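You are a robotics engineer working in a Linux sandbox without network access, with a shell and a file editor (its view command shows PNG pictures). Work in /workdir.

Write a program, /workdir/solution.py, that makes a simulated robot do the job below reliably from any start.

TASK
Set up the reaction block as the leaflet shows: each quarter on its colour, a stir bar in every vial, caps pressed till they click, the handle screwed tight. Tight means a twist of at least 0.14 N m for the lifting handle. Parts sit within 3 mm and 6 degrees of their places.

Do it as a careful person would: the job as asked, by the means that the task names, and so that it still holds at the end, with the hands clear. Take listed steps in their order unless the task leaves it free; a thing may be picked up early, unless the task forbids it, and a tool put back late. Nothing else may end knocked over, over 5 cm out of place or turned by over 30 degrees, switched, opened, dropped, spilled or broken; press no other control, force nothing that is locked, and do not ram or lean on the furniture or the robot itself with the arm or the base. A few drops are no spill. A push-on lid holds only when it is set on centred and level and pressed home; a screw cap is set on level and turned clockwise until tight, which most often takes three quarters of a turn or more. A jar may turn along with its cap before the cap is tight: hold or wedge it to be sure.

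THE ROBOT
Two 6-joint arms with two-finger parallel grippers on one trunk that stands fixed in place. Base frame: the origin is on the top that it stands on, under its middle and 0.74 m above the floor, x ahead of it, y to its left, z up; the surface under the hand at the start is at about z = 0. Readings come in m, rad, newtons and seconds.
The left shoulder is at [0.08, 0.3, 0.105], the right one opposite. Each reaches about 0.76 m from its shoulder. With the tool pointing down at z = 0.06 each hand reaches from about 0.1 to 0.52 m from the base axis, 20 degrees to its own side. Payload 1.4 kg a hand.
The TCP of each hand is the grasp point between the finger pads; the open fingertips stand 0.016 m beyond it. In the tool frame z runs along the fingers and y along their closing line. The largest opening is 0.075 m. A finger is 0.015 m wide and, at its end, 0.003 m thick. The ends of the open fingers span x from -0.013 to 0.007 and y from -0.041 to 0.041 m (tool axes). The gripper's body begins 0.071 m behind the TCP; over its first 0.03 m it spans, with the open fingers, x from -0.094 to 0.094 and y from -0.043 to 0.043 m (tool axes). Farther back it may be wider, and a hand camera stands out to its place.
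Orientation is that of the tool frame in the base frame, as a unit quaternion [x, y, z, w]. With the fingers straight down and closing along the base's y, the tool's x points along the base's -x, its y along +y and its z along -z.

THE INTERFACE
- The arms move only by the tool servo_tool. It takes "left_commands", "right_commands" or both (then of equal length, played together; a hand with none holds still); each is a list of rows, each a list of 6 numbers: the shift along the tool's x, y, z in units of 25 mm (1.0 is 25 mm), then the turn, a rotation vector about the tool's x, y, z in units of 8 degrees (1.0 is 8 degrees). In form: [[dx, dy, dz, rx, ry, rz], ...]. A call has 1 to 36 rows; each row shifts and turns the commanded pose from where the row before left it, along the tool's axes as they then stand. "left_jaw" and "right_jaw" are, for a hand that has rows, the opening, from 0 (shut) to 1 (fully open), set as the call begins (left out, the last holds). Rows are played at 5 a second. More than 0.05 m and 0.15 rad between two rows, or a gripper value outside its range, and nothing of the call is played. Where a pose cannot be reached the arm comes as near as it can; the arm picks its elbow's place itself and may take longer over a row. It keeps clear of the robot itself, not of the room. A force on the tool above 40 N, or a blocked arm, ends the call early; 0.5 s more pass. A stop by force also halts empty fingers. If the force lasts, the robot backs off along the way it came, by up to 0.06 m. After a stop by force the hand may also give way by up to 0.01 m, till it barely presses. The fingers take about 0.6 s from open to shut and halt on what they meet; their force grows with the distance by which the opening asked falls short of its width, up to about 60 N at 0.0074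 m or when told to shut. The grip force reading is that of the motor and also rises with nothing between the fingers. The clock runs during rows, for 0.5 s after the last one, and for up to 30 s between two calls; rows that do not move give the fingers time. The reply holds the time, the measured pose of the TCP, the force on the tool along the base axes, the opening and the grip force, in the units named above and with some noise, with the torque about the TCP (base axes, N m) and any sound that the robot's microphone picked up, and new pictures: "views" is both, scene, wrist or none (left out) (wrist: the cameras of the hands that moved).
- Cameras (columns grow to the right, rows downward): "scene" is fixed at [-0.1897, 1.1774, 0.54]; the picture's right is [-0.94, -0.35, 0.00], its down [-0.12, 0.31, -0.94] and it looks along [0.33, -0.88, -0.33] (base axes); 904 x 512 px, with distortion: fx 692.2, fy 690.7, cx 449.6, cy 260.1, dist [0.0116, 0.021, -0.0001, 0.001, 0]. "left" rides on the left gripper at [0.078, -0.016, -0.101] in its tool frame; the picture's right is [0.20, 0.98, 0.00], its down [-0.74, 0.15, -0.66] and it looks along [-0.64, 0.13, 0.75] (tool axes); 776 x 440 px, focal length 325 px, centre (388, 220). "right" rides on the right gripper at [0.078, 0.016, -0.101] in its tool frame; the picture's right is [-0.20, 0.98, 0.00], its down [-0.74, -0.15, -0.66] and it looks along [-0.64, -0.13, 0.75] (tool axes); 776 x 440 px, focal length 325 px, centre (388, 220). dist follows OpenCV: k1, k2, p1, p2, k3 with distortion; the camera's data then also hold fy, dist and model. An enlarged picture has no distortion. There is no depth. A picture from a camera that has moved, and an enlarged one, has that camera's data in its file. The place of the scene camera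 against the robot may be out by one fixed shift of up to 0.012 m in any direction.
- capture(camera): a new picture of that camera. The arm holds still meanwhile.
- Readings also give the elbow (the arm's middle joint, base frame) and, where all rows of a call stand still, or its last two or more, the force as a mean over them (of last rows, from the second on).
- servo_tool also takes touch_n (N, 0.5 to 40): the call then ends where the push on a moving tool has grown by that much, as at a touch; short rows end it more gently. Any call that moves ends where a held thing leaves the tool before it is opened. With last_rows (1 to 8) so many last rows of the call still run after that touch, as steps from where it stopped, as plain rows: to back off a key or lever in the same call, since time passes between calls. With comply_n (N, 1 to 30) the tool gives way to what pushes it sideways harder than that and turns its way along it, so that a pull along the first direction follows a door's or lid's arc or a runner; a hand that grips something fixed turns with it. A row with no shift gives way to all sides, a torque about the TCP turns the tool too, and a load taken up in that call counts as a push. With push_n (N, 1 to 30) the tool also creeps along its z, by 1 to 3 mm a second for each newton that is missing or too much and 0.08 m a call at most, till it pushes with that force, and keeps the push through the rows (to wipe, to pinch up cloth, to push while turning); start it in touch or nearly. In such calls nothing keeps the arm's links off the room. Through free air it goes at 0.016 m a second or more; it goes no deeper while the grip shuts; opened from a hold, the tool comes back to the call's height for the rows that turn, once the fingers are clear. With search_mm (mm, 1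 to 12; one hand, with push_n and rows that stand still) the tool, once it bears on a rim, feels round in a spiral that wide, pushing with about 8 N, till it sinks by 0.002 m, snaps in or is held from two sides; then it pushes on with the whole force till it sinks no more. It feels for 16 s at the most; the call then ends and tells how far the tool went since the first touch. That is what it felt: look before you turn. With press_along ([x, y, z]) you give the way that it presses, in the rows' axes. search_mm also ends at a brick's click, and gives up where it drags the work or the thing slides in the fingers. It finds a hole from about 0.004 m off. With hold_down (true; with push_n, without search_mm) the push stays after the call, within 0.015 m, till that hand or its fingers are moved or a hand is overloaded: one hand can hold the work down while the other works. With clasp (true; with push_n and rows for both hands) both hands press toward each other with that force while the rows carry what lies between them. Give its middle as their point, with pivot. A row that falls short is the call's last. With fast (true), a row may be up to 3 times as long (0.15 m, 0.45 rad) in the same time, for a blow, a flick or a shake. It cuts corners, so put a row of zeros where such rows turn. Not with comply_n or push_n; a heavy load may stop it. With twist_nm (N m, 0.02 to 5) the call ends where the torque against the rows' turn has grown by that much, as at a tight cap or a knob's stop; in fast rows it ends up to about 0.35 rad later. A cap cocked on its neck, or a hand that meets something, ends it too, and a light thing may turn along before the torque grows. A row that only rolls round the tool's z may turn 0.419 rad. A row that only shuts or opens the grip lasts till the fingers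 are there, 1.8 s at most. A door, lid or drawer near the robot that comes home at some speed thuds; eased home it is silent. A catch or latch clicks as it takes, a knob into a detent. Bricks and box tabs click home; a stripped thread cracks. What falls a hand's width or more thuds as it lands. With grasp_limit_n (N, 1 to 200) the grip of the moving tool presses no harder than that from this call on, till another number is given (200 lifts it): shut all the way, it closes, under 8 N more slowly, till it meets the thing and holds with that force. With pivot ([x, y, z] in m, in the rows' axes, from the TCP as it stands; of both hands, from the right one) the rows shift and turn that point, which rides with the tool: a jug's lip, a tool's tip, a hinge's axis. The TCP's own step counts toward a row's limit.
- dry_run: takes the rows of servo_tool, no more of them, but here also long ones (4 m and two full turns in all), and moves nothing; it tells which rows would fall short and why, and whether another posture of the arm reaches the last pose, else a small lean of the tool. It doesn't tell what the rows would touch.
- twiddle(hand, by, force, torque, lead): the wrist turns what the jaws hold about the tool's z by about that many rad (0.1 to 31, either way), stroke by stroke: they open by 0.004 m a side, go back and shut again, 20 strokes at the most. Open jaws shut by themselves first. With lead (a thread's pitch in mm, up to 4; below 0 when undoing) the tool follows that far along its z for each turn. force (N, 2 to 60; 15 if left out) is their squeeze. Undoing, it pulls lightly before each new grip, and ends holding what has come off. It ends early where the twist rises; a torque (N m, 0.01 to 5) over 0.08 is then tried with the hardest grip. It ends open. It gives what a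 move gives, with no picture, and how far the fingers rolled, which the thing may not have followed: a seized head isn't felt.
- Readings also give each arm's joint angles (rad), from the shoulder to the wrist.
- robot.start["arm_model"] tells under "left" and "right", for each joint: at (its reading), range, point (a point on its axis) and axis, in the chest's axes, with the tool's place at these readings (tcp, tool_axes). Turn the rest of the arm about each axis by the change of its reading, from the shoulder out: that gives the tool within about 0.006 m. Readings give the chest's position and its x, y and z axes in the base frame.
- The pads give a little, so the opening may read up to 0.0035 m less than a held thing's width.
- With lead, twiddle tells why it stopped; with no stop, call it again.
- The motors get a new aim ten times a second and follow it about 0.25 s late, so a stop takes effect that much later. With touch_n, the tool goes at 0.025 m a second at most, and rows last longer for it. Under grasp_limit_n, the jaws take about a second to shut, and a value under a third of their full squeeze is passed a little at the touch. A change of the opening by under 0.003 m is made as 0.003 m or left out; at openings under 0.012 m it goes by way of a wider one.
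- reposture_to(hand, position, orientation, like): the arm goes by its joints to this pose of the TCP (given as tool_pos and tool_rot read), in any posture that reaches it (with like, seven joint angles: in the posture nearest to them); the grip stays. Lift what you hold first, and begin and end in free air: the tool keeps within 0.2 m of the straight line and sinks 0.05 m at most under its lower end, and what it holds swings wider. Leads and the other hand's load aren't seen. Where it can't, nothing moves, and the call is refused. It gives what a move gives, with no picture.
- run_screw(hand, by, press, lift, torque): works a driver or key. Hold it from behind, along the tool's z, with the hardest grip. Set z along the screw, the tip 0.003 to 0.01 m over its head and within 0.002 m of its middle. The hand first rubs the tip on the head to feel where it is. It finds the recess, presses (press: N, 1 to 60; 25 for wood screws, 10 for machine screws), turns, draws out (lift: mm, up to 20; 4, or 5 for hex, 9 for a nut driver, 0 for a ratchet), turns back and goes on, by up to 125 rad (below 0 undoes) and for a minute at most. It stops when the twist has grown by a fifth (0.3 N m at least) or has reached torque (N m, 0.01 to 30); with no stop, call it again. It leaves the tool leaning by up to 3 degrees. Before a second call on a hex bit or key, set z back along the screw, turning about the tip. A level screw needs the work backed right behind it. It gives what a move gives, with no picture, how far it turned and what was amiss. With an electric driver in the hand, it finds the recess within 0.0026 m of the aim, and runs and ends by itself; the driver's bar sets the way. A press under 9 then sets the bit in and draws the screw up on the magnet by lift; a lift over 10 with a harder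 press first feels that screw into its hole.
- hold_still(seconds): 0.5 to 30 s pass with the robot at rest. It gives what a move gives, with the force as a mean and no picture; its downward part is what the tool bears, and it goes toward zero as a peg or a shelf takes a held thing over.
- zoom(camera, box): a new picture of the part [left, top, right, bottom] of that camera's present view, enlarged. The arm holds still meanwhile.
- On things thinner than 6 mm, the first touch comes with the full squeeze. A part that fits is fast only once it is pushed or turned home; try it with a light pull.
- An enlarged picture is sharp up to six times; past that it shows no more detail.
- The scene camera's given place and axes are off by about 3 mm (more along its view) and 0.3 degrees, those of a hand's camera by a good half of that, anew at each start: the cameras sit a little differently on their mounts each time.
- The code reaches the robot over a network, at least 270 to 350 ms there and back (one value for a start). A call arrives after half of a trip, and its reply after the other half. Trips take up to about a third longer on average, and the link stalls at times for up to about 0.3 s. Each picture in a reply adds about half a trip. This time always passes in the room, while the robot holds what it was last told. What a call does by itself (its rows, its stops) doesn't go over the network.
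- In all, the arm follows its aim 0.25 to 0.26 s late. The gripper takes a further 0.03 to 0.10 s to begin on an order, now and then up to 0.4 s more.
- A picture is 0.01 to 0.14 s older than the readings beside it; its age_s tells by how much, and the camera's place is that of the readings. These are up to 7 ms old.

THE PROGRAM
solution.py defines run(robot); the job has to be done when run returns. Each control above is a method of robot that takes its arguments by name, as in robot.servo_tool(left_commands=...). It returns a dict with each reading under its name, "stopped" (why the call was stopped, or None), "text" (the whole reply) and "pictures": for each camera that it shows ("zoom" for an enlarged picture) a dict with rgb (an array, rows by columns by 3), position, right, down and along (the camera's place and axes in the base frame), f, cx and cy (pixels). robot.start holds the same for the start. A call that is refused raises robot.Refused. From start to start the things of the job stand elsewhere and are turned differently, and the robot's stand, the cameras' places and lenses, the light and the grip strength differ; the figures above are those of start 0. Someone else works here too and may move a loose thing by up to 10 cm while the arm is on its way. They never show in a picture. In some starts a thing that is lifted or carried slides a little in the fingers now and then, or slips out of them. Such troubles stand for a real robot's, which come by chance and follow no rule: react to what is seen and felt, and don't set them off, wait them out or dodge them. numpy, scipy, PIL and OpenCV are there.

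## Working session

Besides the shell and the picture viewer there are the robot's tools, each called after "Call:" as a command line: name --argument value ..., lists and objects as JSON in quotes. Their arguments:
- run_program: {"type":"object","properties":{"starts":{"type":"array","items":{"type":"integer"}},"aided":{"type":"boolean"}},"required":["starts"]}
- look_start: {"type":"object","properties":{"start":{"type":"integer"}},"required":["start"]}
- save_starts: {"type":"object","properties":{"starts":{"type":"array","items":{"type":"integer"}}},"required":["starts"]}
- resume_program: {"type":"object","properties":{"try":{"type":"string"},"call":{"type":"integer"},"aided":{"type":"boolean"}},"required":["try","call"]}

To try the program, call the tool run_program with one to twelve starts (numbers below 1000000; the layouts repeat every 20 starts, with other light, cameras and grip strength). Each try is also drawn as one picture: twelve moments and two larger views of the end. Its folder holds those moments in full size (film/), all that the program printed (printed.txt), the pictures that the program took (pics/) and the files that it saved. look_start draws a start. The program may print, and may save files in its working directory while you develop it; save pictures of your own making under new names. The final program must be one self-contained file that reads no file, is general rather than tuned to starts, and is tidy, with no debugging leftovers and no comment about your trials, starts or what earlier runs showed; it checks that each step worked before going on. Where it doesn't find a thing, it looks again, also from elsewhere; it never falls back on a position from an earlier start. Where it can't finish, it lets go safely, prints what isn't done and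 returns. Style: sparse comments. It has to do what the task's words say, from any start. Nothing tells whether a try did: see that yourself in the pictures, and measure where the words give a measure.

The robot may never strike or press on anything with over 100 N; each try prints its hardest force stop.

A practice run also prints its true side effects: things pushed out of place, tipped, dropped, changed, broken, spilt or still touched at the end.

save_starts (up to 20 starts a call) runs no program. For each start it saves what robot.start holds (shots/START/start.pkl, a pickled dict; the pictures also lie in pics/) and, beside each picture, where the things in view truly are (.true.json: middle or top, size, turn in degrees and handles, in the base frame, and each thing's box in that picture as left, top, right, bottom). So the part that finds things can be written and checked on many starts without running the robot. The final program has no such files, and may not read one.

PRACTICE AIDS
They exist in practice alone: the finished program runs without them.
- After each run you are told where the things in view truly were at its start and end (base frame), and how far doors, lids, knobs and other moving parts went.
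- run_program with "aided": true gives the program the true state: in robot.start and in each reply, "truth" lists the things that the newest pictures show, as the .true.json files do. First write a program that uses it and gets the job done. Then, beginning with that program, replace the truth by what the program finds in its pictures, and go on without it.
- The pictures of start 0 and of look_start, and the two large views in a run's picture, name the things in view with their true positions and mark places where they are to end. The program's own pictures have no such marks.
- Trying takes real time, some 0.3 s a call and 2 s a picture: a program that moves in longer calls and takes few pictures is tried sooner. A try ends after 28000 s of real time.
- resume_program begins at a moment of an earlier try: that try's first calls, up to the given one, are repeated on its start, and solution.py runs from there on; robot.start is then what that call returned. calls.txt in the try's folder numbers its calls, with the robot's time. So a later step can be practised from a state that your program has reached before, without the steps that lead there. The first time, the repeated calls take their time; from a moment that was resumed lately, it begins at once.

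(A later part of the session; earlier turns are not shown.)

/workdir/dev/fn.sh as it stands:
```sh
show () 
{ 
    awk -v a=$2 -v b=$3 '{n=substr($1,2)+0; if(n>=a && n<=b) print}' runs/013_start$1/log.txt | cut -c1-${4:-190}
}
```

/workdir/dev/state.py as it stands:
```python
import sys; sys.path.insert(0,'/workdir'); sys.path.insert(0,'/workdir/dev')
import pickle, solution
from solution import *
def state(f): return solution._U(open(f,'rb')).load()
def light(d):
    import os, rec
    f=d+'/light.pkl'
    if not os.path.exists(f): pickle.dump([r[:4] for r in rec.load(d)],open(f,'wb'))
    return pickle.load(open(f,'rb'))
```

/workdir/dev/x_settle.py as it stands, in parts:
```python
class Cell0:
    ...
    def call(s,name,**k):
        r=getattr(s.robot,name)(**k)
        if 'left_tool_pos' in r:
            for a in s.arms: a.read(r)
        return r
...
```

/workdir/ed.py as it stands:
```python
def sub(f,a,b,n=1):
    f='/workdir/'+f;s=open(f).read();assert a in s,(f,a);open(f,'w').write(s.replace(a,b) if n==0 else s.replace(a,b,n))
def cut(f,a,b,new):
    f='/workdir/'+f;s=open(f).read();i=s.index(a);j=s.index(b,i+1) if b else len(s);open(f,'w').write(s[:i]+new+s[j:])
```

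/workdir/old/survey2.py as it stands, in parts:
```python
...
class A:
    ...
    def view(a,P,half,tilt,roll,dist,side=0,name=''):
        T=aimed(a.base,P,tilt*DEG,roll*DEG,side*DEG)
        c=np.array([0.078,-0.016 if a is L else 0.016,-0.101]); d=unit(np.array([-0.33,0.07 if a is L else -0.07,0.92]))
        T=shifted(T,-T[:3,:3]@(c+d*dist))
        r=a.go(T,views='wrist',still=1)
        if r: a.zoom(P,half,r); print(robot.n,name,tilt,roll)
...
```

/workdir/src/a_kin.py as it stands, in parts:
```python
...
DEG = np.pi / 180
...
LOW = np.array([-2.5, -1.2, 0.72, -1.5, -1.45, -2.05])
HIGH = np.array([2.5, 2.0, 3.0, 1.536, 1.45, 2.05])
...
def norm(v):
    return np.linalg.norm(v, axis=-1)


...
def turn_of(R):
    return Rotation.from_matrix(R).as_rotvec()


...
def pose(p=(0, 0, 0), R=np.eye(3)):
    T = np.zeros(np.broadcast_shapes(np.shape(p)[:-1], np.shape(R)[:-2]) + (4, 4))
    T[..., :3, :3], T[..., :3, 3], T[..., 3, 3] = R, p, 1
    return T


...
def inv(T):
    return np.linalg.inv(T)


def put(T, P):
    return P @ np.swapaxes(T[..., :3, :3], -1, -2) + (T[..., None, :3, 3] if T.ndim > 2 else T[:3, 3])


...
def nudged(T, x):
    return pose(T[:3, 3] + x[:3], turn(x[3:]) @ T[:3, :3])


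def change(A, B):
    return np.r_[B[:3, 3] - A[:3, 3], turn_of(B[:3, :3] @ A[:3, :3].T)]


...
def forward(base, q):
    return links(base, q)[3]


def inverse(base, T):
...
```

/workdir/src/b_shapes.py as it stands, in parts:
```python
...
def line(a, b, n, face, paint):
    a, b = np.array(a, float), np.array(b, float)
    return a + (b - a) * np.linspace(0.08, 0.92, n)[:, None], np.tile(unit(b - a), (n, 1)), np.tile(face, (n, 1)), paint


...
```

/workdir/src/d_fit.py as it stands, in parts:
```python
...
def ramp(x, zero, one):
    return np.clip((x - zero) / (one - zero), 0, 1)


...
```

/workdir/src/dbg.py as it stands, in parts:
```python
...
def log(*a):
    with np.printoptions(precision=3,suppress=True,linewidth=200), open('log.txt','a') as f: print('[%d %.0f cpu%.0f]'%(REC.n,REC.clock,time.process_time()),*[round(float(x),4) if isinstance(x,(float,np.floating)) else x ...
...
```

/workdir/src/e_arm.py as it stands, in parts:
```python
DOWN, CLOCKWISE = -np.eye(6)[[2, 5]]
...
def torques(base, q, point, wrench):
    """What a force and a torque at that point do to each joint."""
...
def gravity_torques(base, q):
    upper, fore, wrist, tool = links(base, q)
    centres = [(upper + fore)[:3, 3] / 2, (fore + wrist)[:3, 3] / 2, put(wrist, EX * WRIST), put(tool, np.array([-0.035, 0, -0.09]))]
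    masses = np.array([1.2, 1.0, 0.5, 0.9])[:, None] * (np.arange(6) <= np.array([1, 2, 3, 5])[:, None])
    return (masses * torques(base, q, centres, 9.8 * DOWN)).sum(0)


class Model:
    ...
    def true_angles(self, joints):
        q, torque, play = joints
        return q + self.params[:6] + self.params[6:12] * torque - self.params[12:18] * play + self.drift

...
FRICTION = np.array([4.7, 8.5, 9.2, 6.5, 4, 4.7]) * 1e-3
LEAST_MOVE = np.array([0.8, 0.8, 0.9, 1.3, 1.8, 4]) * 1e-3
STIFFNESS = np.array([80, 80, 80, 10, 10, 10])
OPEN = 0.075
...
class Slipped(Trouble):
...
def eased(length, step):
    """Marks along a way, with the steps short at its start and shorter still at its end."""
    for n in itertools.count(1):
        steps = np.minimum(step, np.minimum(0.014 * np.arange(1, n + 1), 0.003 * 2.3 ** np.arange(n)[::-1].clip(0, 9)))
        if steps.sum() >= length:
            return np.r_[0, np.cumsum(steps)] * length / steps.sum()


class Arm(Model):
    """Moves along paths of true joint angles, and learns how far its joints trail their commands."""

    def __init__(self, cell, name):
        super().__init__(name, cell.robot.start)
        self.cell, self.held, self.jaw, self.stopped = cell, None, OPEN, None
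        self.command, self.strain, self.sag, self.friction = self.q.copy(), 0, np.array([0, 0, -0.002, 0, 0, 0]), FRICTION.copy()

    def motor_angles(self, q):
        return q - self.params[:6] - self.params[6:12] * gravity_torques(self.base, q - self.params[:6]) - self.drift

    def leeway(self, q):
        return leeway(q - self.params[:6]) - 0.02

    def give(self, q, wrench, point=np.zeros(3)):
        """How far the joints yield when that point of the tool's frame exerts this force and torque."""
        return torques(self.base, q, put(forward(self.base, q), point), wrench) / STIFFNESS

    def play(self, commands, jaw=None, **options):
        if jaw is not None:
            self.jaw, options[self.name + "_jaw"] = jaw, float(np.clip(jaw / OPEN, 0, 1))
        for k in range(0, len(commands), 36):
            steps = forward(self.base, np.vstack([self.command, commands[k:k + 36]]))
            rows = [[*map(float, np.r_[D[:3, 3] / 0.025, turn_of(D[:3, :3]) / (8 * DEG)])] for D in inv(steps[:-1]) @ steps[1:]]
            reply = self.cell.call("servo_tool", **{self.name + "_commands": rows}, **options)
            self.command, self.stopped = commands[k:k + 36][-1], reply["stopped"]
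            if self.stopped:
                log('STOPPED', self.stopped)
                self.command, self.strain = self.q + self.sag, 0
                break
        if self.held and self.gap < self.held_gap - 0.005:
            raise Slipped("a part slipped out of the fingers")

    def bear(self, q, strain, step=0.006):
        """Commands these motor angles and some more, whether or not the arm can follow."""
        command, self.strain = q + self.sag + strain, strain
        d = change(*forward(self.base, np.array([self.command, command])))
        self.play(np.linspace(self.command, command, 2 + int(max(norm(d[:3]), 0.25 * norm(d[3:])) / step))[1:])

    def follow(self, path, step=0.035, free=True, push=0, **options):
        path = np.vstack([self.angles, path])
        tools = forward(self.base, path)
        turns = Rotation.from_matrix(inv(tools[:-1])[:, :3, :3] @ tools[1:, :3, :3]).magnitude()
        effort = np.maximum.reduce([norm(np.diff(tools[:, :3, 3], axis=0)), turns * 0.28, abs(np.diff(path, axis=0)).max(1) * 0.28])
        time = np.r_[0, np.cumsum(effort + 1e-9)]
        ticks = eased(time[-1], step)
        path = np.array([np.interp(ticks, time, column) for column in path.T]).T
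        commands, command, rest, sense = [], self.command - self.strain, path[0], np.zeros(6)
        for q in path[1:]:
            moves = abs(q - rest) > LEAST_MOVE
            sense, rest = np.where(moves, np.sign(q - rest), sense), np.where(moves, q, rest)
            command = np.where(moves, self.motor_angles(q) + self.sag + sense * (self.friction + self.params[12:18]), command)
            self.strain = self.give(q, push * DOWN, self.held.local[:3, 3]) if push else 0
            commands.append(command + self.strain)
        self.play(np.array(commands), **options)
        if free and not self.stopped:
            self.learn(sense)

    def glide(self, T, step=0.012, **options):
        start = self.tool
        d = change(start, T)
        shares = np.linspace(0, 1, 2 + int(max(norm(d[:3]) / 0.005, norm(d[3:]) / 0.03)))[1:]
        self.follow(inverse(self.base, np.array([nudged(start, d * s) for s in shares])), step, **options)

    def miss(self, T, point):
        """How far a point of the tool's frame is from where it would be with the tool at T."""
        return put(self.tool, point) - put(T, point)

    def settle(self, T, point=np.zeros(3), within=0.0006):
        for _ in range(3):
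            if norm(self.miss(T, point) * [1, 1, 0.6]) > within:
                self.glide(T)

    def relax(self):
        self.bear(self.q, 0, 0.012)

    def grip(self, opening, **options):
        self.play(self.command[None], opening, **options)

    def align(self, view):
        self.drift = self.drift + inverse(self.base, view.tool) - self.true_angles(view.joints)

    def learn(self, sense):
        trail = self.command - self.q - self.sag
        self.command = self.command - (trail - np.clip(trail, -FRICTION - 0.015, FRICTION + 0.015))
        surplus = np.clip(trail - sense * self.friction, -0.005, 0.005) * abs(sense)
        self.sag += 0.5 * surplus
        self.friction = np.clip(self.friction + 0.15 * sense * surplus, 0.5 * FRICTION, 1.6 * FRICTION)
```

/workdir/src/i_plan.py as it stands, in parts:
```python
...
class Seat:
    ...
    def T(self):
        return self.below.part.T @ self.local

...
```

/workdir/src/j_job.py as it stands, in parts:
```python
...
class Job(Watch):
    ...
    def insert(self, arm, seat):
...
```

```bash
cd /workdir; cat > dev/keys.py <<'EOF'
from state import *
import sys,re,collections,glob
K=collections.Counter();S=collections.Counter();ex={}
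for d in sorted(glob.glob('/workdir/runs/%s_start*'%sys.argv[1])):
    for n,nm,k,y in light(d):
        for a in y:
            K[a]+=1
            if a not in ex: ex[a]=(d[-7:],n,str(y[a])[:200],y.get('stopped'))
        if y.get('stopped'): S[re.sub(r'[\d.]+','#',y['stopped'])[:200]]+=1
for a,c in K.items():
    if c<3000 and a!='truth': print(c,a,ex[a])
for a,c in S.items(): print(c,a)
EOF
cd dev; python3 keys.py 013
```

```text
10 arm_model ('_start0', 0, "{'left': {'at': [0.00908, 0.44122, 0.0, 1.33465, 1.39539, 1.56451, 0.01187], 'range': [[-2.58309, 3.01942], [-1.53589, 2.05949], [0.0, 0.0], [0.03491, 3.05433], [-1.53589, 1.53589], [0.03491, 3.10669]", None)
366 taken ('_start0', 2, '', None)
2354 right joints allow a turn about the tool's z of ('_start0', 17, '[2.094, -2.094]', None)
9 2.57 times; it has an f, cx and cy of its own ('_start0', 36, '', None)
6 2.73 times; it has an f, cx and cy of its own ('_start0', 38, '', None)
20 2.22 times; it has an f, cx and cy of its own ('_start0', 40, '', None)
11 1.92 times; it has an f, cx and cy of its own ('_start0', 42, '', None)
9 2.60 times; it has an f, cx and cy of its own ('_start0', 47, '', None)
18 2.20 times; it has an f, cx and cy of its own ('_start0', 49, '', None)
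8 2.37 times; it has an f, cx and cy of its own ('_start0', 51, '', None)
11 2.50 times; it has an f, cx and cy of its own ('_start0', 53, '', None)
22 1.96 times; it has an f, cx and cy of its own ('_start0', 56, '', None)
4 1.69 times; it has an f, cx and cy of its own ('_start0', 58, '', None)
691 left_mean force ('_start0', 63, '[0.75, 0.67, 0.89]', None)
691 right_mean force ('_start0', 63, '[-0.46, 1.5, -2.29]', None)
4 1.48 times; it has an f, cx and cy of its own ('_start0', 66, '', None)
6 1.49 times; it has an f, cx and cy of its own ('_start0', 68, '', None)
6 1.50 times; it has an f, cx and cy of its own ('_start0', 75, '', None)
10 2.39 times; it has an f, cx and cy of its own ('_start0', 84, '', None)
1 1.43 times; it has an f, cx and cy of its own ('_start0', 92, '', None)
12 1.77 times; it has an f, cx and cy of its own ('_start0', 95, '', None)
2 1.57 times; it has an f, cx and cy of its own ('_start0', 99, '', None)
11 1.73 times; it has an f, cx and cy of its own ('_start0', 108, '', None)
9 2.11 times; it has an f, cx and cy of its own ('_start0', 112, '', None)
13 1.72 times; it has an f, cx and cy of its own ('_start0', 118, '', None)
16 2.19 times; it has an f, cx and cy of its own ('_start0', 138, '', None)
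4 2.81 times; it has an f, cx and cy of its own ('_start0', 140, '', None)
8 2.16 times; it has an f, cx and cy of its own ('_start0', 168, '', None)
5 2.24 times; it has an f, cx and cy of its own ('_start0', 170, '', None)
12 2.27 times; it has an f, cx and cy of its own ('_start0', 172, '', None)
7 2.17 times; it has an f, cx and cy of its own ('_start0', 178, '', None)
12 1.76 times; it has an f, cx and cy of its own ('_start0', 195, '', None)
9 1.75 times; it has an f, cx and cy of its own ('_start0', 199, '', None)
7 2.61 times; it has an f, cx and cy of its own ('_start0', 207, '', None)
29 1.95 times; it has an f, cx and cy of its own ('_start0', 219, '', None)
11 1.91 times; it has an f, cx and cy of its own ('_start0', 222, '', None)
2 stopped in row 10 (left hand) ('_start0', 272, 'the torque grew by the amount asked; the commanded pose is now the measured one', 'stopped in row 10 (left hand): the torque grew by the amount asked; the commanded pose is now the measured one')
13 stopped in row 3 (left hand) ('_start0', 276, 'the torque grew by the amount asked; the commanded pose is now the measured one', 'stopped in row 3 (left hand): the torque grew by the amount asked; the commanded pose is now the measured one')
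24 left hand out of reach, approached as far as the arm can ('_start0', 279, 'row 3 (row 3: joint 4 at its end (1 is at the shoulder); short by 0.009 m and 0.0 rad)', None)
4 2.08 times; it has an f, cx and cy of its own ('_start0', 280, '', None)
6 3.46 times; it has an f, cx and cy of its own ('_start0', 282, '', None)
14 2.53 times; it has an f, cx and cy of its own ('_start0', 284, '', None)
6 2.91 times; it has an f, cx and cy of its own ('_start0', 299, '', None)
4 2.87 times; it has an f, cx and cy of its own ('_start0', 301, '', None)
5 2.84 times; it has an f, cx and cy of its own ('_start0', 307, '', None)
2 2.78 times; it has an f, cx and cy of its own ('_start0', 310, '', None)
8 2.29 times; it has an f, cx and cy of its own ('_start0', 312, '', None)
3 1.86 times; it has an f, cx and cy of its own ('_start0', 321, '', None)
2 2.69 times; it has an f, cx and cy of its own ('_start0', 326, '', None)
6 2.65 times; it has an f, cx and cy of its own ('_start0', 330, '', None)
8 2.64 times; it has an f, cx and cy of its own ('_start0', 333, '', None)
1 3.53 times; it has an f, cx and cy of its own ('_start0', 344, '', None)
8 2.03 times; it has an f, cx and cy of its own ('_start0', 356, '', None)
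3 2.07 times; it has an f, cx and cy of its own ('_start0', 358, '', None)
4 2.89 times; it has an f, cx and cy of its own ('_start0', 367, '', None)
8 2.96 times; it has an f, cx and cy of its own ('_start0', 369, '', None)
6 2.34 times; it has an f, cx and cy of its own ('_start0', 371, '', None)
12 1.94 times; it has an f, cx and cy of its own ('_start0', 379, '', None)
3 2.92 times; it has an f, cx and cy of its own ('_start0', 386, '', None)
8 2.82 times; it has an f, cx and cy of its own ('_start0', 396, '', None)
31 5.00 times; it has an f, cx and cy of its own ('_start0', 399, '', None)
2 4.34 times; it has an f, cx and cy of its own ('_start0', 401, '', None)
8 2.18 times; it has an f, cx and cy of its own ('_start0', 415, '', None)
2 4.59 times; it has an f, cx and cy of its own ('_start0', 429, '', None)
3 4.26 times; it has an f, cx and cy of its own ('_start0', 431, '', None)
3 1.88 times; it has an f, cx and cy of its own ('_start0', 437, '', None)
7 2.13 times; it has an f, cx and cy of its own ('_start0', 442, '', None)
5 2.15 times; it has an f, cx and cy of its own ('_start0', 444, '', None)
7 4.31 times; it has an f, cx and cy of its own ('_start0', 457, '', None)
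6 4.36 times; it has an f, cx and cy of its own ('_start0', 459, '', None)
3 2.48 times; it has an f, cx and cy of its own ('_start0', 484, '', None)
4 2.36 times; it has an f, cx and cy of its own ('_start0', 495, '', None)
5 3.14 times; it has an f, cx and cy of its own ('_start0', 503, '', None)
1 3.29 times; it has an f, cx and cy of its own ('_start0', 505, '', None)
4 2.80 times; it has an f, cx and cy of its own ('_start0', 509, '', None)
7 3.19 times; it has an f, cx and cy of its own ('_start0', 519, '', None)
7 2.10 times; it has an f, cx and cy of its own ('_start0', 532, '', None)
3 3.23 times; it has an f, cx and cy of its own ('_start0', 535, '', None)
5 3.17 times; it has an f, cx and cy of its own ('_start0', 536, '', None)
29 heard ('_start0', 546, 'snap', None)
8 3.58 times; it has an f, cx and cy of its own ('_start0', 550, '', None)
4 3.40 times; it has an f, cx and cy of its own ('_start0', 553, '', None)
5 3.54 times; it has an f, cx and cy of its own ('_start0', 555, '', None)
1 4.23 times; it has an f, cx and cy of its own ('_start0', 565, '', None)
5 3.73 times; it has an f, cx and cy of its own ('_start0', 567, '', None)
6 1.81 times; it has an f, cx and cy of its own ('_start0', 576, '', None)
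1 2.98 times; it has an f, cx and cy of its own ('_start0', 579, '', None)
6 2.32 times; it has an f, cx and cy of its own ('_start0', 599, '', None)
2 3.89 times; it has an f, cx and cy of its own ('_start0', 601, '', None)
4 2.31 times; it has an f, cx and cy of its own ('_start0', 618, '', None)
11 2.54 times; it has an f, cx and cy of its own ('_start0', 631, '', None)
41 right hand out of reach, approached as far as the arm can ('_start0', 634, "row 3 (row 3: the arm would meet the robot's body; short by 0.009 m and 0.035 rad)", None)
6 3.36 times; it has an f, cx and cy of its own ('_start0', 635, '', None)
6 3.64 times; it has an f, cx and cy of its own ('_start0', 644, '', None)
4 2.74 times; it has an f, cx and cy of its own ('_start0', 654, '', None)
20 2.02 times; it has an f, cx and cy of its own ('_start0', 667, '', None)
4 2.51 times; it has an f, cx and cy of its own ('_start1', 36, '', None)
5 2.99 times; it has an f, cx and cy of its own ('_start1', 42, '', None)
8 2.56 times; it has an f, cx and cy of its own ('_start1', 53, '', None)
10 1.80 times; it has an f, cx and cy of its own ('_start1', 58, '', None)
2 stopped in row 5 (left hand) ('_start1', 65, 'the held thing left the tool; the commanded pose is now the measured one', 'stopped in row 5 (left hand): the held thing left the tool; the commanded pose is now the measured one')
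14 1.78 times; it has an f, cx and cy of its own ('_start1', 72, '', None)
3 1.53 times; it has an f, cx and cy of its own ('_start1', 87, '', None)
1 1.55 times; it has an f, cx and cy of its own ('_start1', 89, '', None)
11 2.21 times; it has an f, cx and cy of its own ('_start1', 123, '', None)
4 2.40 times; it has an f, cx and cy of its own ('_start1', 125, '', None)
4 2.79 times; it has an f, cx and cy of its own ('_start1', 131, '', None)
4 1.90 times; it has an f, cx and cy of its own ('_start1', 135, '', None)
21 1.98 times; it has an f, cx and cy of its own ('_start1', 137, '', None)
11 2.01 times; it has an f, cx and cy of its own ('_start1', 146, '', None)
3 2.63 times; it has an f, cx and cy of its own ('_start1', 148, '', None)
14 2.26 times; it has an f, cx and cy of its own ('_start1', 168, '', None)
7 2.44 times; it has an f, cx and cy of its own ('_start1', 177, '', None)
13 1.74 times; it has an f, cx and cy of its own ('_start1', 197, '', None)
10 2.46 times; it has an f, cx and cy of its own ('_start1', 214, '', None)
3 stopped in row 9 (left hand) ('_start1', 279, 'the torque grew by the amount asked; the commanded pose is now the measured one', 'stopped in row 9 (left hand): the torque grew by the amount asked; the commanded pose is now the measured one')
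1 3.15 times; it has an f, cx and cy of its own ('_start1', 289, '', None)
5 1.82 times; it has an f, cx and cy of its own ('_start1', 301, '', None)
1 2.85 times; it has an f, cx and cy of its own ('_start1', 306, '', None)
5 2.90 times; it has an f, cx and cy of its own ('_start1', 320, '', None)
40 1.97 times; it has an f, cx and cy of its own ('_start1', 333, '', None)
6 2.83 times; it has an f, cx and cy of its own ('_start1', 349, '', None)
7 2.49 times; it has an f, cx and cy of its own ('_start1', 351, '', None)
6 4.43 times; it has an f, cx and cy of its own ('_start1', 381, '', None)
8 2.09 times; it has an f, cx and cy of its own ('_start1', 395, '', None)
1 4.94 times; it has an f, cx and cy of its own ('_start1', 415, '', None)
8 1.89 times; it has an f, cx and cy of its own ('_start1', 426, '', None)
2 3.68 times; it has an f, cx and cy of its own ('_start1', 431, '', None)
5 3.49 times; it has an f, cx and cy of its own ('_start1', 433, '', None)
5 4.68 times; it has an f, cx and cy of its own ('_start1', 448, '', None)
6 3.39 times; it has an f, cx and cy of its own ('_start1', 462, '', None)
8 4.40 times; it has an f, cx and cy of its own ('_start1', 476, '', None)
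10 2.30 times; it has an f, cx and cy of its own ('_start1', 495, '', None)
6 3.70 times; it has an f, cx and cy of its own ('_start1', 511, '', None)
4 3.25 times; it has an f, cx and cy of its own ('_start1', 513, '', None)
5 2.76 times; it has an f, cx and cy of its own ('_start1', 553, '', None)
3 3.06 times; it has an f, cx and cy of its own ('_start1', 570, '', None)
3 3.56 times; it has an f, cx and cy of its own ('_start1', 573, '', None)
6 3.21 times; it has an f, cx and cy of its own ('_start1', 575, '', None)
11 3.12 times; it has an f, cx and cy of its own ('_start1', 608, '', None)
1 3.22 times; it has an f, cx and cy of its own ('_start1', 609, '', None)
4 3.59 times; it has an f, cx and cy of its own ('_start1', 623, '', None)
6 2.43 times; it has an f, cx and cy of its own ('_start2', 38, '', None)
3 2.67 times; it has an f, cx and cy of its own ('_start2', 42, '', None)
6 2.59 times; it has an f, cx and cy of its own ('_start2', 106, '', None)
2 stopped in row 25 (left hand) ('_start2', 280, 'the torque grew by the amount asked; the commanded pose is now the measured one', 'stopped in row 25 (left hand): the torque grew by the amount asked; the commanded pose is now the measured one')
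1 1.87 times; it has an f, cx and cy of its own ('_start2', 290, '', None)
8 1.99 times; it has an f, cx and cy of its own ('_start2', 344, '', None)
2 2.55 times; it has an f, cx and cy of its own ('_start2', 442, '', None)
9 2.05 times; it has an f, cx and cy of its own ('_start2', 458, '', None)
1 3.02 times; it has an f, cx and cy of its own ('_start2', 472, '', None)
1 2.71 times; it has an f, cx and cy of its own ('_start2', 479, '', None)
1135 stops so far ('_start2', 505, '1, the hardest at 42 N', 'stopped in row 5 (right hand): the force on the tool passed its limit at 42 N (the readings are from after the stop); the commanded pose is now the measured one')
1 stopped in row 5 (right hand) ('_start2', 505, 'the force on the tool passed its limit at 42 N (the readings are from after the stop); the commanded pose is now the measured one', 'stopped in row 5 (right hand): the force on the tool passed its limit at 42 N (the readings are from after the stop); the commanded pose is now the measured one')
1 stopped in row 7 (right hand) ('_start2', 507, 'the arm was blocked (hand on something outside); the commanded pose is now the measured one', 'stopped in row 7 (right hand): the arm was blocked (hand on something outside); the commanded pose is now the measured one')
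1 stopped in row 8 (right hand) ('_start2', 509, 'the force on the tool passed its limit at 43 N (the readings are from after the stop); the commanded pose is now the measured one', 'stopped in row 8 (right hand): the force on the tool passed its limit at 43 N (the readings are from after the stop); the commanded pose is now the measured one')
2 3.71 times; it has an f, cx and cy of its own ('_start2', 515, '', None)
3 3.51 times; it has an f, cx and cy of its own ('_start2', 522, '', None)
5 2.70 times; it has an f, cx and cy of its own ('_start2', 552, '', None)
17 2.00 times; it has an f, cx and cy of its own ('_start2', 571, '', None)
1 4.82 times; it has an f, cx and cy of its own ('_start2', 586, '', None)
1 4.15 times; it has an f, cx and cy of its own ('_start2', 600, '', None)
4 3.04 times; it has an f, cx and cy of its own ('_start2', 625, '', None)
1 stopped in row 14 (right hand) ('_start2', 630, 'the force on the tool passed its limit at 40 N (the readings are from after the stop); the commanded pose is now the measured one', 'stopped in row 14 (right hand): the force on the tool passed its limit at 40 N (the readings are from after the stop); the commanded pose is now the measured one')
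2 stopped in row 3 (right hand) ('_start2', 632, 'the force on the tool passed its limit at 47 N (the readings are from after the stop); the commanded pose is now the measured one', 'stopped in row 3 (right hand): the force on the tool passed its limit at 47 N (the readings are from after the stop); the commanded pose is now the measured one')
1 the right upper arm leant on something, up to 17 N ('_start2', 637, '', None)
4 2.25 times; it has an f, cx and cy of its own ('_start3', 39, '', None)
4 2.62 times; it has an f, cx and cy of its own ('_start3', 48, '', None)
1 1.41 times; it has an f, cx and cy of its own ('_start3', 68, '', None)
3 1.42 times; it has an f, cx and cy of its own ('_start3', 73, '', None)
3 3.61 times; it has an f, cx and cy of its own ('_start3', 86, '', None)
3 2.04 times; it has an f, cx and cy of its own ('_start3', 116, '', None)
7 2.68 times; it has an f, cx and cy of its own ('_start3', 124, '', None)
1 1.60 times; it has an f, cx and cy of its own ('_start3', 173, '', None)
1 2.58 times; it has an f, cx and cy of its own ('_start3', 175, '', None)
1 stopped in row 26 (left hand) ('_start3', 270, 'the torque grew by the amount asked; the commanded pose is now the measured one', 'stopped in row 26 (left hand): the torque grew by the amount asked; the commanded pose is now the measured one')
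3 2.23 times; it has an f, cx and cy of its own ('_start3', 278, '', None)
6 1.93 times; it has an f, cx and cy of its own ('_start3', 291, '', None)
4 2.95 times; it has an f, cx and cy of its own ('_start3', 296, '', None)
9 2.93 times; it has an f, cx and cy of its own ('_start3', 300, '', None)
1 3.32 times; it has an f, cx and cy of its own ('_start3', 312, '', None)
8 2.86 times; it has an f, cx and cy of its own ('_start3', 323, '', None)
6 2.12 times; it has an f, cx and cy of its own ('_start3', 339, '', None)
11 4.98 times; it has an f, cx and cy of its own ('_start3', 367, '', None)
4 4.57 times; it has an f, cx and cy of its own ('_start3', 398, '', None)
8 4.54 times; it has an f, cx and cy of its own ('_start3', 400, '', None)
5 2.35 times; it has an f, cx and cy of its own ('_start3', 447, '', None)
2 4.17 times; it has an f, cx and cy of its own ('_start3', 460, '', None)
6 3.28 times; it has an f, cx and cy of its own ('_start3', 462, '', None)
4 2.33 times; it has an f, cx and cy of its own ('_start3', 476, '', None)
3 2.47 times; it has an f, cx and cy of its own ('_start3', 491, '', None)
5 3.41 times; it has an f, cx and cy of its own ('_start3', 494, '', None)
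7 3.33 times; it has an f, cx and cy of its own ('_start3', 496, '', None)
1 2.38 times; it has an f, cx and cy of its own ('_start3', 529, '', None)
7 2.14 times; it has an f, cx and cy of its own ('_start3', 543, '', None)
1 2.88 times; it has an f, cx and cy of its own ('_start3', 564, '', None)
2 2.45 times; it has an f, cx and cy of its own ('_start3', 580, '', None)
1 stopped in row 6 (left hand) ('_start4', 94, 'the held thing left the tool; the commanded pose is now the measured one', 'stopped in row 6 (left hand): the held thing left the tool; the commanded pose is now the measured one')
7 2.28 times; it has an f, cx and cy of its own ('_start4', 99, '', None)
1 1.52 times; it has an f, cx and cy of its own ('_start4', 111, '', None)
4 1.56 times; it has an f, cx and cy of its own ('_start4', 118, '', None)
9 1.68 times; it has an f, cx and cy of its own ('_start4', 127, '', None)
1 stopped in row 23 (left hand) ('_start4', 135, 'the held thing left the tool; the commanded pose is now the measured one', 'stopped in row 23 (left hand): the held thing left the tool; the commanded pose is now the measured one')
7 2.06 times; it has an f, cx and cy of its own ('_start4', 195, '', None)
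1 1.63 times; it has an f, cx and cy of its own ('_start4', 199, '', None)
3 1.62 times; it has an f, cx and cy of its own ('_start4', 203, '', None)
1 stopped in row 19 (left hand) ('_start4', 308, 'the torque grew by the amount asked; the commanded pose is now the measured one', 'stopped in row 19 (left hand): the torque grew by the amount asked; the commanded pose is now the measured one')
1 3.35 times; it has an f, cx and cy of its own ('_start4', 399, '', None)
2 2.66 times; it has an f, cx and cy of its own ('_start4', 401, '', None)
1 3.13 times; it has an f, cx and cy of its own ('_start4', 412, '', None)
4 3.01 times; it has an f, cx and cy of its own ('_start4', 419, '', None)
4 refused ('_start4', 430, 'row 15 steps farther than a row can; nothing moved', None)
4 2.77 times; it has an f, cx and cy of its own ('_start4', 494, '', None)
6 4.44 times; it has an f, cx and cy of its own ('_start4', 526, '', None)
2 4.38 times; it has an f, cx and cy of its own ('_start4', 555, '', None)
3 3.50 times; it has an f, cx and cy of its own ('_start4', 572, '', None)
5 3.31 times; it has an f, cx and cy of its own ('_start4', 578, '', None)
5 4.27 times; it has an f, cx and cy of its own ('_start4', 634, '', None)
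1 the left forearm leant on something, up to 30 N ('_start4', 676, '', 'stopped in row 27 (left hand): the arm was blocked (forearm on something outside); the commanded pose is now the measured one')
1 stopped in row 27 (left hand) ('_start4', 676, 'the arm was blocked (forearm on something outside); the commanded pose is now the measured one', 'stopped in row 27 (left hand): the arm was blocked (forearm on something outside); the commanded pose is now the measured one')
2 4.02 times; it has an f, cx and cy of its own ('_start4', 679, '', None)
4 4.11 times; it has an f, cx and cy of its own ('_start4', 713, '', None)
5 3.44 times; it has an f, cx and cy of its own ('_start4', 748, '', None)
1 4.24 times; it has an f, cx and cy of its own ('_start4', 750, '', None)
4 3.10 times; it has an f, cx and cy of its own ('_start5', 42, '', None)
2 1.65 times; it has an f, cx and cy of its own ('_start5', 65, '', None)
3 2.41 times; it has an f, cx and cy of its own ('_start5', 87, '', None)
1 1.83 times; it has an f, cx and cy of its own ('_start5', 100, '', None)
2 1.85 times; it has an f, cx and cy of its own ('_start5', 115, '', None)
1 stopped in row 8 (left hand) ('_start5', 307, 'the torque grew by the amount asked; the commanded pose is now the measured one', 'stopped in row 8 (left hand): the torque grew by the amount asked; the commanded pose is now the measured one')
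3 3.24 times; it has an f, cx and cy of its own ('_start5', 855, '', None)
1 2.52 times; it has an f, cx and cy of its own ('_start5', 857, '', None)
3 3.08 times; it has an f, cx and cy of its own ('_start5', 910, '', None)
4 3.67 times; it has an f, cx and cy of its own ('_start5', 955, '', None)
3 3.76 times; it has an f, cx and cy of its own ('_start5', 982, '', None)
3 4.07 times; it has an f, cx and cy of its own ('_start5', 1014, '', None)
1 4.91 times; it has an f, cx and cy of its own ('_start5', 1018, '', None)
2 4.73 times; it has an f, cx and cy of its own ('_start5', 1023, '', None)
2 3.79 times; it has an f, cx and cy of its own ('_start5', 1031, '', None)
2 4.79 times; it has an f, cx and cy of its own ('_start5', 1033, '', None)
1 4.85 times; it has an f, cx and cy of its own ('_start5', 1068, '', None)
1 4.13 times; it has an f, cx and cy of its own ('_start5', 1092, '', None)
2 3.86 times; it has an f, cx and cy of its own ('_start5', 1105, '', None)
1 4.46 times; it has an f, cx and cy of its own ('_start5', 1107, '', None)
1 4.63 times; it has an f, cx and cy of its own ('_start5', 1118, '', None)
2 3.93 times; it has an f, cx and cy of its own ('_start5', 1139, '', None)
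2 4.58 times; it has an f, cx and cy of its own ('_start5', 1149, '', None)
1 4.62 times; it has an f, cx and cy of its own ('_start5', 1181, '', None)
3 4.51 times; it has an f, cx and cy of its own ('_start5', 1201, '', None)
4 4.19 times; it has an f, cx and cy of its own ('_start5', 1210, '', None)
4 3.26 times; it has an f, cx and cy of its own ('_start5', 1249, '', None)
5 3.55 times; it has an f, cx and cy of its own ('_start5', 1259, '', None)
1 3.83 times; it has an f, cx and cy of its own ('_start5', 1277, '', None)
1 stopped in row 4 (right hand) ('_start5', 1307, 'the force on the tool passed its limit at 50 N (the readings are from after the stop); the commanded pose is now the measured one', 'stopped in row 4 (right hand): the force on the tool passed its limit at 50 N (the readings are from after the stop); the commanded pose is now the measured one')
1 4.04 times; it has an f, cx and cy of its own ('_start5', 1411, '', None)
2 3.66 times; it has an f, cx and cy of its own ('_start6', 85, '', None)
5 1.79 times; it has an f, cx and cy of its own ('_start6', 99, '', None)
2 3.18 times; it has an f, cx and cy of its own ('_start6', 331, '', None)
3 3.09 times; it has an f, cx and cy of its own ('_start6', 445, '', None)
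3 3.43 times; it has an f, cx and cy of its own ('_start6', 532, '', None)
1 3.37 times; it has an f, cx and cy of its own ('_start6', 548, '', None)
1 3.82 times; it has an f, cx and cy of its own ('_start6', 598, '', None)
2 4.49 times; it has an f, cx and cy of its own ('_start6', 626, '', None)
1 the right forearm leant on something, up to 29 N ('_start6', 674, '', 'stopped in row 30 (right hand): the arm was blocked (forearm on something outside); the commanded pose is now the measured one')
2 stopped in row 30 (right hand) ('_start6', 674, 'the arm was blocked (forearm on something outside); the commanded pose is now the measured one', 'stopped in row 30 (right hand): the arm was blocked (forearm on something outside); the commanded pose is now the measured one')
2 the right forearm leant on something, up to 5 N ('_start6', 675, '', None)
3 3.88 times; it has an f, cx and cy of its own ('_start6', 676, '', None)
2 1.84 times; it has an f, cx and cy of its own ('_start7', 59, '', None)
2 4.00 times; it has an f, cx and cy of its own ('_start7', 86, '', None)
1 1.58 times; it has an f, cx and cy of its own ('_start7', 102, '', None)
3 2.42 times; it has an f, cx and cy of its own ('_start7', 324, '', None)
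2 4.22 times; it has an f, cx and cy of its own ('_start7', 515, '', None)
1 3.27 times; it has an f, cx and cy of its own ('_start7', 517, '', None)
1 3.63 times; it has an f, cx and cy of its own ('_start7', 616, '', None)
3 3.75 times; it has an f, cx and cy of its own ('_start7', 634, '', None)
1 3.48 times; it has an f, cx and cy of its own ('_start7', 660, '', None)
1 the right forearm leant on something, up to 31 N ('_start7', 674, '', 'stopped in row 22 (right hand): the arm was blocked (forearm on something outside); the commanded pose is now the measured one')
118 hardest press of base, trunk or arm so far ('_start7', 674, '31 N', 'stopped in row 22 (right hand): the arm was blocked (forearm on something outside); the commanded pose is now the measured one')
1 stopped in row 22 (right hand) ('_start7', 674, 'the arm was blocked (forearm on something outside); the commanded pose is now the measured one', 'stopped in row 22 (right hand): the arm was blocked (forearm on something outside); the commanded pose is now the measured one')
1 the right forearm leant on something, up to 8 N ('_start7', 675, '', None)
2 1.51 times; it has an f, cx and cy of its own ('_start8', 64, '', None)
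1 3.98 times; it has an f, cx and cy of its own ('_start8', 258, '', None)
2 2.97 times; it has an f, cx and cy of its own ('_start8', 345, '', None)
1 the right forearm leant on something, up to 33 N ('_start8', 583, '', 'stopped in row 30 (right hand): the arm was blocked (forearm on something outside); the commanded pose is now the measured one')
1 3.77 times; it has an f, cx and cy of its own ('_start8', 587, '', None)
1 1.66 times; it has an f, cx and cy of its own ('_start9', 223, '', None)
1 4.78 times; it has an f, cx and cy of its own ('_start9', 500, '', None)
20 stopped in row # (left hand): the torque grew by the amount asked; the commanded pose is now the measured one
5 stopped in row # (left hand): the held thing left the tool; the commanded pose is now the measured one
6 stopped in row # (right hand): the force on the tool passed its limit at # N (the readings are from after the stop); the commanded pose is now the measured one
1 stopped in row # (right hand): the arm was blocked (hand on something outside); the commanded pose is now the measured one
1 stopped in row # (left hand): the force on the tool passed its limit at # N (the readings are from after the stop); the commanded pose is now the measured one
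1 stopped in row # (left hand): the arm was blocked (forearm on something outside); the commanded pose is now the measured one
3 stopped in row # (right hand): the arm was blocked (forearm on something outside); the commanded pose is now the measured one
1 stopped in row # (left hand): the arm was blocked (hand on something outside); the commanded pose is now the measured one
```

```bash
cd /workdir; . dev/fn.sh; show 7 412 432 170; echo; show 7 630 650 170; echo; show 9 112 132 170; echo; show 9 308 328 170
```

```text
[412 894 cpu68] inspect Bar (np.float64(0.8724432508493161), 32) [ 0.251  0.071 -0.029  1.954 -0.183 -1.009] TR [-4.2  9.7  2.9] tilt 0/1
[418 902 cpu68] at grasp [-1.236  0.626 -3.228] [-1.042  0.955 -4.55 ] [ 1.   -4.8  -0.1   0.03  0.    0.03]
[420 905 cpu68] TROUBLE the grip failed
[420 905 cpu68] PLAN Bar label 1.2854 left [ 272.295 -182.036   16.057] tilt 30.0  [320.606 138.696 145.153]
[422 911 cpu69] inspect Bar (np.float64(0.5859761425402928), 12) [-2.11   0.112  0.664  5.691  1.573 47.823] TR [5.8 7.9 1.3] tilt 0/0
[424 914 cpu69] inspect Bar (np.float64(0.5164007140726496), 32) [  -0.173    0.596    0.51    -8.892   -0.255 -128.743] TR [6.  7.3 0.8] tilt 0/1
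[430 924 cpu69] at grasp [-0.2   -1.06   0.556] [-0.416 -1.173 -0.502] [-0.9  -2.6  -2.1  -0.06 -0.01  0.  ]
[431 926 cpu69] gap 0.0172 0.018

[630 1270 cpu101] align 0.7764 327 cam [-1.069 -0.061  0.562  0.96   2.676 -0.758]
[630 1270 cpu101] verify [-0.734  0.503 -0.173] [  0.267 150.012] 0.907 40 ([0.355, 0.089, 0.137], 0)
[630 1270 cpu101] PLAN Cap orange 1.4258 right [ 266.042 -322.129    0.756] tilt 30.0  [312.199  86.747 128.91 ]
[632 1276 cpu101] inspect Cap (np.float64(0.9200913075130391), 48) [ -2.071  -1.09    3.539 -15.505   5.614   0.093] TR [9.  9.1 1.7] tilt 0/1
[634 1278 cpu101] inspect Cap (np.float64(0.9304815812562822), 42) [-0.117  0.618 -0.059  0.335  1.208 -0.005] TR [9.1 8.5 1.8] tilt 0/1
[637 1284 cpu101] at grasp [ 1.557 -0.88   3.906] [ 1.626 -0.607  3.925] [-1.9  -1.6   6.7   0.21  0.11  0.1 ]
[639 1287 cpu101] TROUBLE the grip failed
[639 1287 cpu101] PLAN Cap orange 2.1327 right [ 263.894 -322.51     4.236] tilt 37.5  [312.199  86.747 128.91 ]
[641 1293 cpu102] inspect Cap (np.float64(0.9337136539938121), 46) [ 0.166  1.09  -0.343  5.024 -5.367  0.008] TR [9.  7.5 2.1] tilt 0/0
[643 1295 cpu102] inspect Cap (np.float64(0.9156984898413929), 40) [-0.215  0.193  0.066 -0.571  0.285  0.024] TR [9.2 7.3 2. ] tilt 0/0
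[647 1303 cpu102] at grasp [ 1.644 -0.818  1.682] [ 2.224 -0.821  1.216] [ 2.   -3.2   1.6   0.    0.02  0.07]
[648 1304 cpu102] gap 0.0323 0.0338

[112 231 cpu24] align 0.8648 153 cam [ 0.549 -0.284  0.779 -2.286 -2.982 -0.083]
[112 231 cpu24] verify [-0.742  0.081 -0.017] [ 0.185 -0.107] 0.9555 79 ([0.379, 0.089, 0.089], 0)
[112 231 cpu24] PLAN Quarter green 1.2943 left [247.576 252.295  20.441] tilt 15.0  [329.78 139.73  69.22]
[114 235 cpu25] inspect Quarter (np.float64(0.6442873207993657), 92) [ 2.62  -1.156  1.035  2.414 -9.043 19.849] TR [-12.1   4.7   1.5] tilt 0/1
[119 242 cpu25] at grasp [ 0.003 -1.395 28.703] [ 0.003 -1.395 28.703] [ 0.6   1.5   1.3  -0.02  0.05 -0.04]
[121 244 cpu25] TROUBLE the grip failed
[121 244 cpu25] PLAN Quarter green 1.6906 left [250.042 251.095  21.475] tilt 15.0  [329.78 139.73  69.22]
[123 249 cpu25] inspect Quarter (np.float64(0.7099601701282409), 79) [ -4.806   0.291  -0.204   8.06   35.75  -22.492] TR [-8.1  4.6  1.6] tilt 0/1
[129 257 cpu25] at grasp [-1.282  0.524  1.237] [-2.13  -1.     0.104] [ 2.6   1.6   1.3   0.05 -0.03 -0.12]
[130 258 cpu25] gap 0.015 0.0145

[309 674 cpu43] inspect Vial (np.float64(0.7471141504376003), 114) [-0.041 -0.865 -0.217 -2.196 -2.663 -0.006] TR [-1.8 10.2  7.9] tilt 0/1
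[314 681 cpu43] at grasp [-3.23   3.067 -6.676] [-3.23   3.067 -6.676] [-2.    1.9  -0.1   0.05  0.01 -0.01]
[316 684 cpu43] TROUBLE the grip failed
[316 684 cpu46] PLAN Vial label 2.8078 left [485.802 -56.163  29.146] tilt 45.0  [381.813 138.234  73.691]
[318 692 cpu46] inspect Vial (np.float64(0.6547530677848858), 84) [  2.922  -0.651   2.507  -0.994 -11.328   0.016] TR [-4.4 10.8  5.3] tilt 0/0
[321 697 cpu46] at grasp [-0.794  0.117 -0.387] [-0.794  0.117 -0.387] [-5.6   3.9  -1.    0.03  0.02  0.07]
[322 699 cpu46] gap 0.0264 0.0272
[325 707 cpu47] align 0.7482 401 cam [ 1.082  1.865 -0.061 -3.157  0.322  2.428]
[325 707 cpu47] held 0.6241 75 [ 1.054  0.233  2.107 -2.492  4.325  2.55 ] TR [-2.6  3.6  1.2] tilt 14/13
```

```bash
cd /workdir; cp -r src old/src_013; cat > /tmp/e1.py <<'EOF'
import sys; sys.path.insert(0,'/workdir')
from ed import *
cut('src/e_arm.py','class Arm(Model):',None,'''class Arm(Model):
    """Moves along paths of true joint angles, and learns how far its joints trail their commands."""

    def __init__(self, cell, name):
        super().__init__(name, cell.robot.start)
        self.cell, self.held, self.jaw, self.stopped, self.failed = cell, None, OPEN, None, []
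        self.command, self.strain, self.sense = self.q.copy(), 0, np.zeros(6)
        self.sag, self.friction = SAG.copy(), FRICTION.copy()

    def motor_angles(self, q):
        return q - self.params[:6] - self.params[6:12] * gravity_torques(self.base, q - self.params[:6]) - self.drift

    def leeway(self, q):
        return leeway(q - self.params[:6]) - 0.02

    def give(self, q, wrench, point=np.zeros(3)):
        """How far the joints yield when that point of the tool's frame exerts this force and torque."""
        return torques(self.base, q, put(forward(self.base, q), point), wrench) / STIFFNESS

    def strides(self, path):
        """The shift and the turn of the tool from each point of a path to the next."""
        tools = forward(self.base, path)
        D = inv(tools[:-1]) @ tools[1:]
        return D[:, :3, 3], turn_of(D[:, :3, :3])

    def play(self, commands, jaw=None, **options):
        if jaw is not None:
            self.jaw, options[self.name + "_jaw"] = jaw, float(np.clip(jaw / OPEN, 0, 1))
        marks = np.vstack([self.command, np.clip(commands, LOW - 0.1 * np.eye(6)[2], HIGH - 0.004)])
        shifts, turns = self.strides(marks)
        splits = np.maximum(norm(shifts) / 0.046, norm(turns) / 0.143).astype(int)
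        commands = np.vstack([np.linspace(a, b, n + 2)[1:] for a, b, n in zip(marks, marks[1:], splits)])
        for k in range(0, len(commands), 36):
            shifts, turns = self.strides(np.vstack([self.command, commands[k:k + 36]]))
            reply = self.cell.call("servo_tool", **{self.name + "_commands": np.c_[shifts / 0.025, turns / (8 * DEG)].tolist()}, **options)
            self.command = commands[k:k + 36][-1]
            self.stopped = reply["stopped"] or next((f"out of reach: {reply[key]}" for key in reply if "out of reach" in key), None)
            if self.stopped:
                log('STOPPED', self.stopped[:130])
                self.command, self.strain, self.sense = self.q.copy(), 0, np.zeros(6)
                break
        if self.held and (self.gap < self.held_gap - 0.005 or "left the tool" in (self.stopped or "")):
            raise Slipped("a part slipped out of the fingers")

    def bear(self, q, strain, step=0.006):
        """Commands these motor angles and some more, whether or not the arm can follow."""
        command, self.strain, self.sense = q + self.sag + strain, strain, np.zeros(6)
        shifts, turns = self.strides(np.array([self.command, command]))
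        self.play(np.linspace(self.command, command, 2 + int(max(norm(shifts[0]), 0.25 * norm(turns[0])) / step))[1:])

    def follow(self, path, step=0.035, free=True, push=0, **options):
        path = np.vstack([self.angles, path])
        shifts, turns = self.strides(path)
        effort = np.maximum.reduce([norm(shifts), norm(turns) * 0.28, abs(np.diff(path, axis=0)).max(1) * 0.28])
        time = np.r_[0, np.cumsum(effort + 1e-9)]
        path = np.array([np.interp(eased(time[-1], step), time, column) for column in path.T]).T
        idle = self.q + self.sag
        command = np.clip(self.command - self.strain, idle - 1.5 * self.friction, idle + 1.5 * self.friction)
        commands, rest, sense = [], path[0], np.zeros(6)
        for q in path[1:]:
            moves = abs(q - rest) > LEAST_MOVE
            sense, rest = np.where(moves, np.sign(q - rest), sense), np.where(moves, q, rest)
            command = np.where(moves, self.motor_angles(q) + self.sag + sense * (self.friction + self.params[12:18]), command)
            self.strain = self.give(q, push * DOWN, self.held.local[:3, 3]) if push else 0
            commands.append(command + self.strain)
        self.sense = np.where(sense, sense, self.sense)
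        self.play(np.array(commands), **options)
        if free and not self.stopped:
            self.learn(sense)

    def glide(self, T, step=0.012, **options):
        """Moves the tool in a straight line. Where the wrist is at its end, the tool leans instead."""
        start = self.tool
        d = change(start, T)
        shares = np.linspace(0, 1, 2 + int(max(norm(d[:3]) / 0.005, norm(d[3:]) / 0.03)))[1:]
        tools = np.array([nudged(start, d * s) for s in shares])
        q = inverse(self.base, tools)
        q[:, 3] = np.minimum(q[:, 3], HIGH[3] + self.params[3] - 0.01)
        self.follow(inverse(self.base, pose(tools[:, :3, 3], forward(self.base, q)[:, :3, :3])), step, **options)

    def miss(self, T, point):
        """How far a point of the tool's frame is from where it would be with the tool at T."""
        return put(self.tool, point) - put(T, point)

    def trim(self, T):
        """Adds what is missing to the command. A joint that has to turn back first crosses most of its band of friction."""
        error = np.clip(inverse(self.base, T) - self.angles, -0.03, 0.03)
        sense = np.sign(error) * (abs(error) > LEAST_MOVE)
        command = self.command + abs(sense) * (error + (sense - self.sense) * (0.75 * self.friction + self.params[12:18]))
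        self.sense = np.where(sense, sense, self.sense)
        self.play(np.linspace(self.command, command, 3)[1:])

    def settle(self, T, point=np.zeros(3), within=0.0006):
        for k in range(4):
            miss = self.miss(T, point)
            if norm(miss * [1, 1, 0.6]) > within:
                (self.glide if norm(miss) > 0.003 and k < 2 else self.trim)(T)

    def relax(self):
        self.bear(self.q, 0, 0.012)

    def grip(self, opening, **options):
        self.play(self.command[None], opening, **options)

    def align(self, view):
        self.drift = self.drift + inverse(self.base, view.tool) - self.true_angles(view.joints)

    def learn(self, sense):
        surplus = np.clip(self.command - self.q - self.sag - sense * self.friction, -0.007, 0.007) * abs(sense)
        self.sag += 0.5 * surplus
        self.friction = np.clip(self.friction + 0.15 * sense * surplus, 0.5 * FRICTION, 1.6 * FRICTION)
        excess = self.sag - np.clip(self.sag, SAG - 0.006, SAG + 0.006)
        self.sag, self.command = self.sag - excess, self.command - excess

    def wariness(self, tools):
        """Added costs for tool poses like those at which something has gone wrong."""
        return sum(1.5 * ramp(norm(((tools - T)[..., :3, :] * [1, 1, 1, 8]).reshape(tools.shape[:-2] + (12,))), 0.7, 0.2) for T in self.failed)


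''')
sub('src/e_arm.py','STIFFNESS = np','SAG = np.array([0, 0, -0.002, 0, 0, 0])\nSTIFFNESS = np')
EOF
python3 /tmp/e1.py; cat dev/x_settle.py; sed -n 1,22p dev/short1.py
```

```text
class Cell0:
    def __init__(s,robot):
        s.robot=robot;s.arms=[];s.arms=[Arm(s,'left'),Arm(s,'right')]
    def call(s,name,**k):
        r=getattr(s.robot,name)(**k)
        if 'left_tool_pos' in r:
            for a in s.arms: a.read(r)
        return r
def run(robot):
    robot=Recorder(robot);c=Cell0(robot);LOG=[];rng=np.random.default_rng(0)
    def pol(a,r,az,z): return a.base+[r*np.cos(az),r*np.sin(az),z]
    def go(a,T,tag,n=1,**k):
        q=inverse(a.base,T);q0=a.q
        if n>1:
            T0=a.tool;d=change(T0,T);path=inverse(a.base,np.array([nudged(T0,d*i/n) for i in range(1,n+1)]))
        else: path=q
        r=a.follow(path,**k)
        LOG.append(dict(tag=tag,arm=a.name,q0=q0,q=a.q,cmd=a.command,goal=q,true=a.angles,err=change(T,a.tool),w=a.wrench,sense=a.sense,r={k:v for k,v in r.items() if k!='pictures'}))
        pickle.dump(LOG,open('log.pkl','wb'))
    for a,sg in zip(c.arms,(1,-1)):
        go(a,aimed(a.base,pol(a,.3,0,.17),10*DEG),'up')
        for r,t,roll in ((.25,15,0),(.36,25,50),(.48,45,-20)):
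            T0=aimed(a.base,pol(a,r,sg*.3,.17),t*DEG,roll*DEG);go(a,T0,'far')
            for i in range(5):
                T=shifted(T0,rng.normal(size=3)*.003)
                go(a,T,'near',step=.01);go(a,T,'again',step=.01);go(a,T,'again2',step=.01,still=3)
            for i in range(2):
                for dz in (.01,.02,.03): go(a,shifted(T0,-EZ*dz),'down',n=3,step=.006)
                go(a,T0,'back',n=4);go(a,T0,'again')
from state import *
import glob
np.set_printoptions(precision=2,suppress=True,linewidth=200)
class A: pass
def parts(a):
    upper,fore,wrist,tool=links(a.base,a.q);o=[]
    for P in (hand_points(a,.046)[:2*len(FINGER_POINTS)],BODY_POINTS,CAMERA_POINTS*[1,a.side,1]):
        W=put(tool,P);o+=[tube(put(inv(upper),W),0,.04,0,UPPER).min(),tube(W-a.base,0,.05,0,.15).min(),min(tube(W,0,.06,0,.08).min(),tube(W,0,.045,0,.6).min())]
    return np.array(o)*1e3
ok=[]
for d in sorted(glob.glob('/workdir/runs/01[23]_start*')):
    last=None
    for r in light(d):
        if r[1]!='servo_tool' or 'refused' in r[3]: continue
        h='left' if 'left_commands' in r[2] else 'right';a=Model.__new__(Model);a.name=h;a.side=1 if h=='left' else -1;a.base=np.array([.06,.3*a.side,0]);a.link=None;a.read(r[3])
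        m=[v for k,v in r[3].items() if 'out of reach' in k]
        if m:
            if last is None or abs(a.q-last).max()>.05: print(d[-10:],r[0],h[0],len(r[2][h+'_commands']),a.q,parts(a).round().astype(int),m[0][:12],m[0][m[0].find(':')+1:][:60])
            last=a.q
        else: ok.append(parts(a))
print(np.percentile(ok,[0,.2,1,5],0).round())
```

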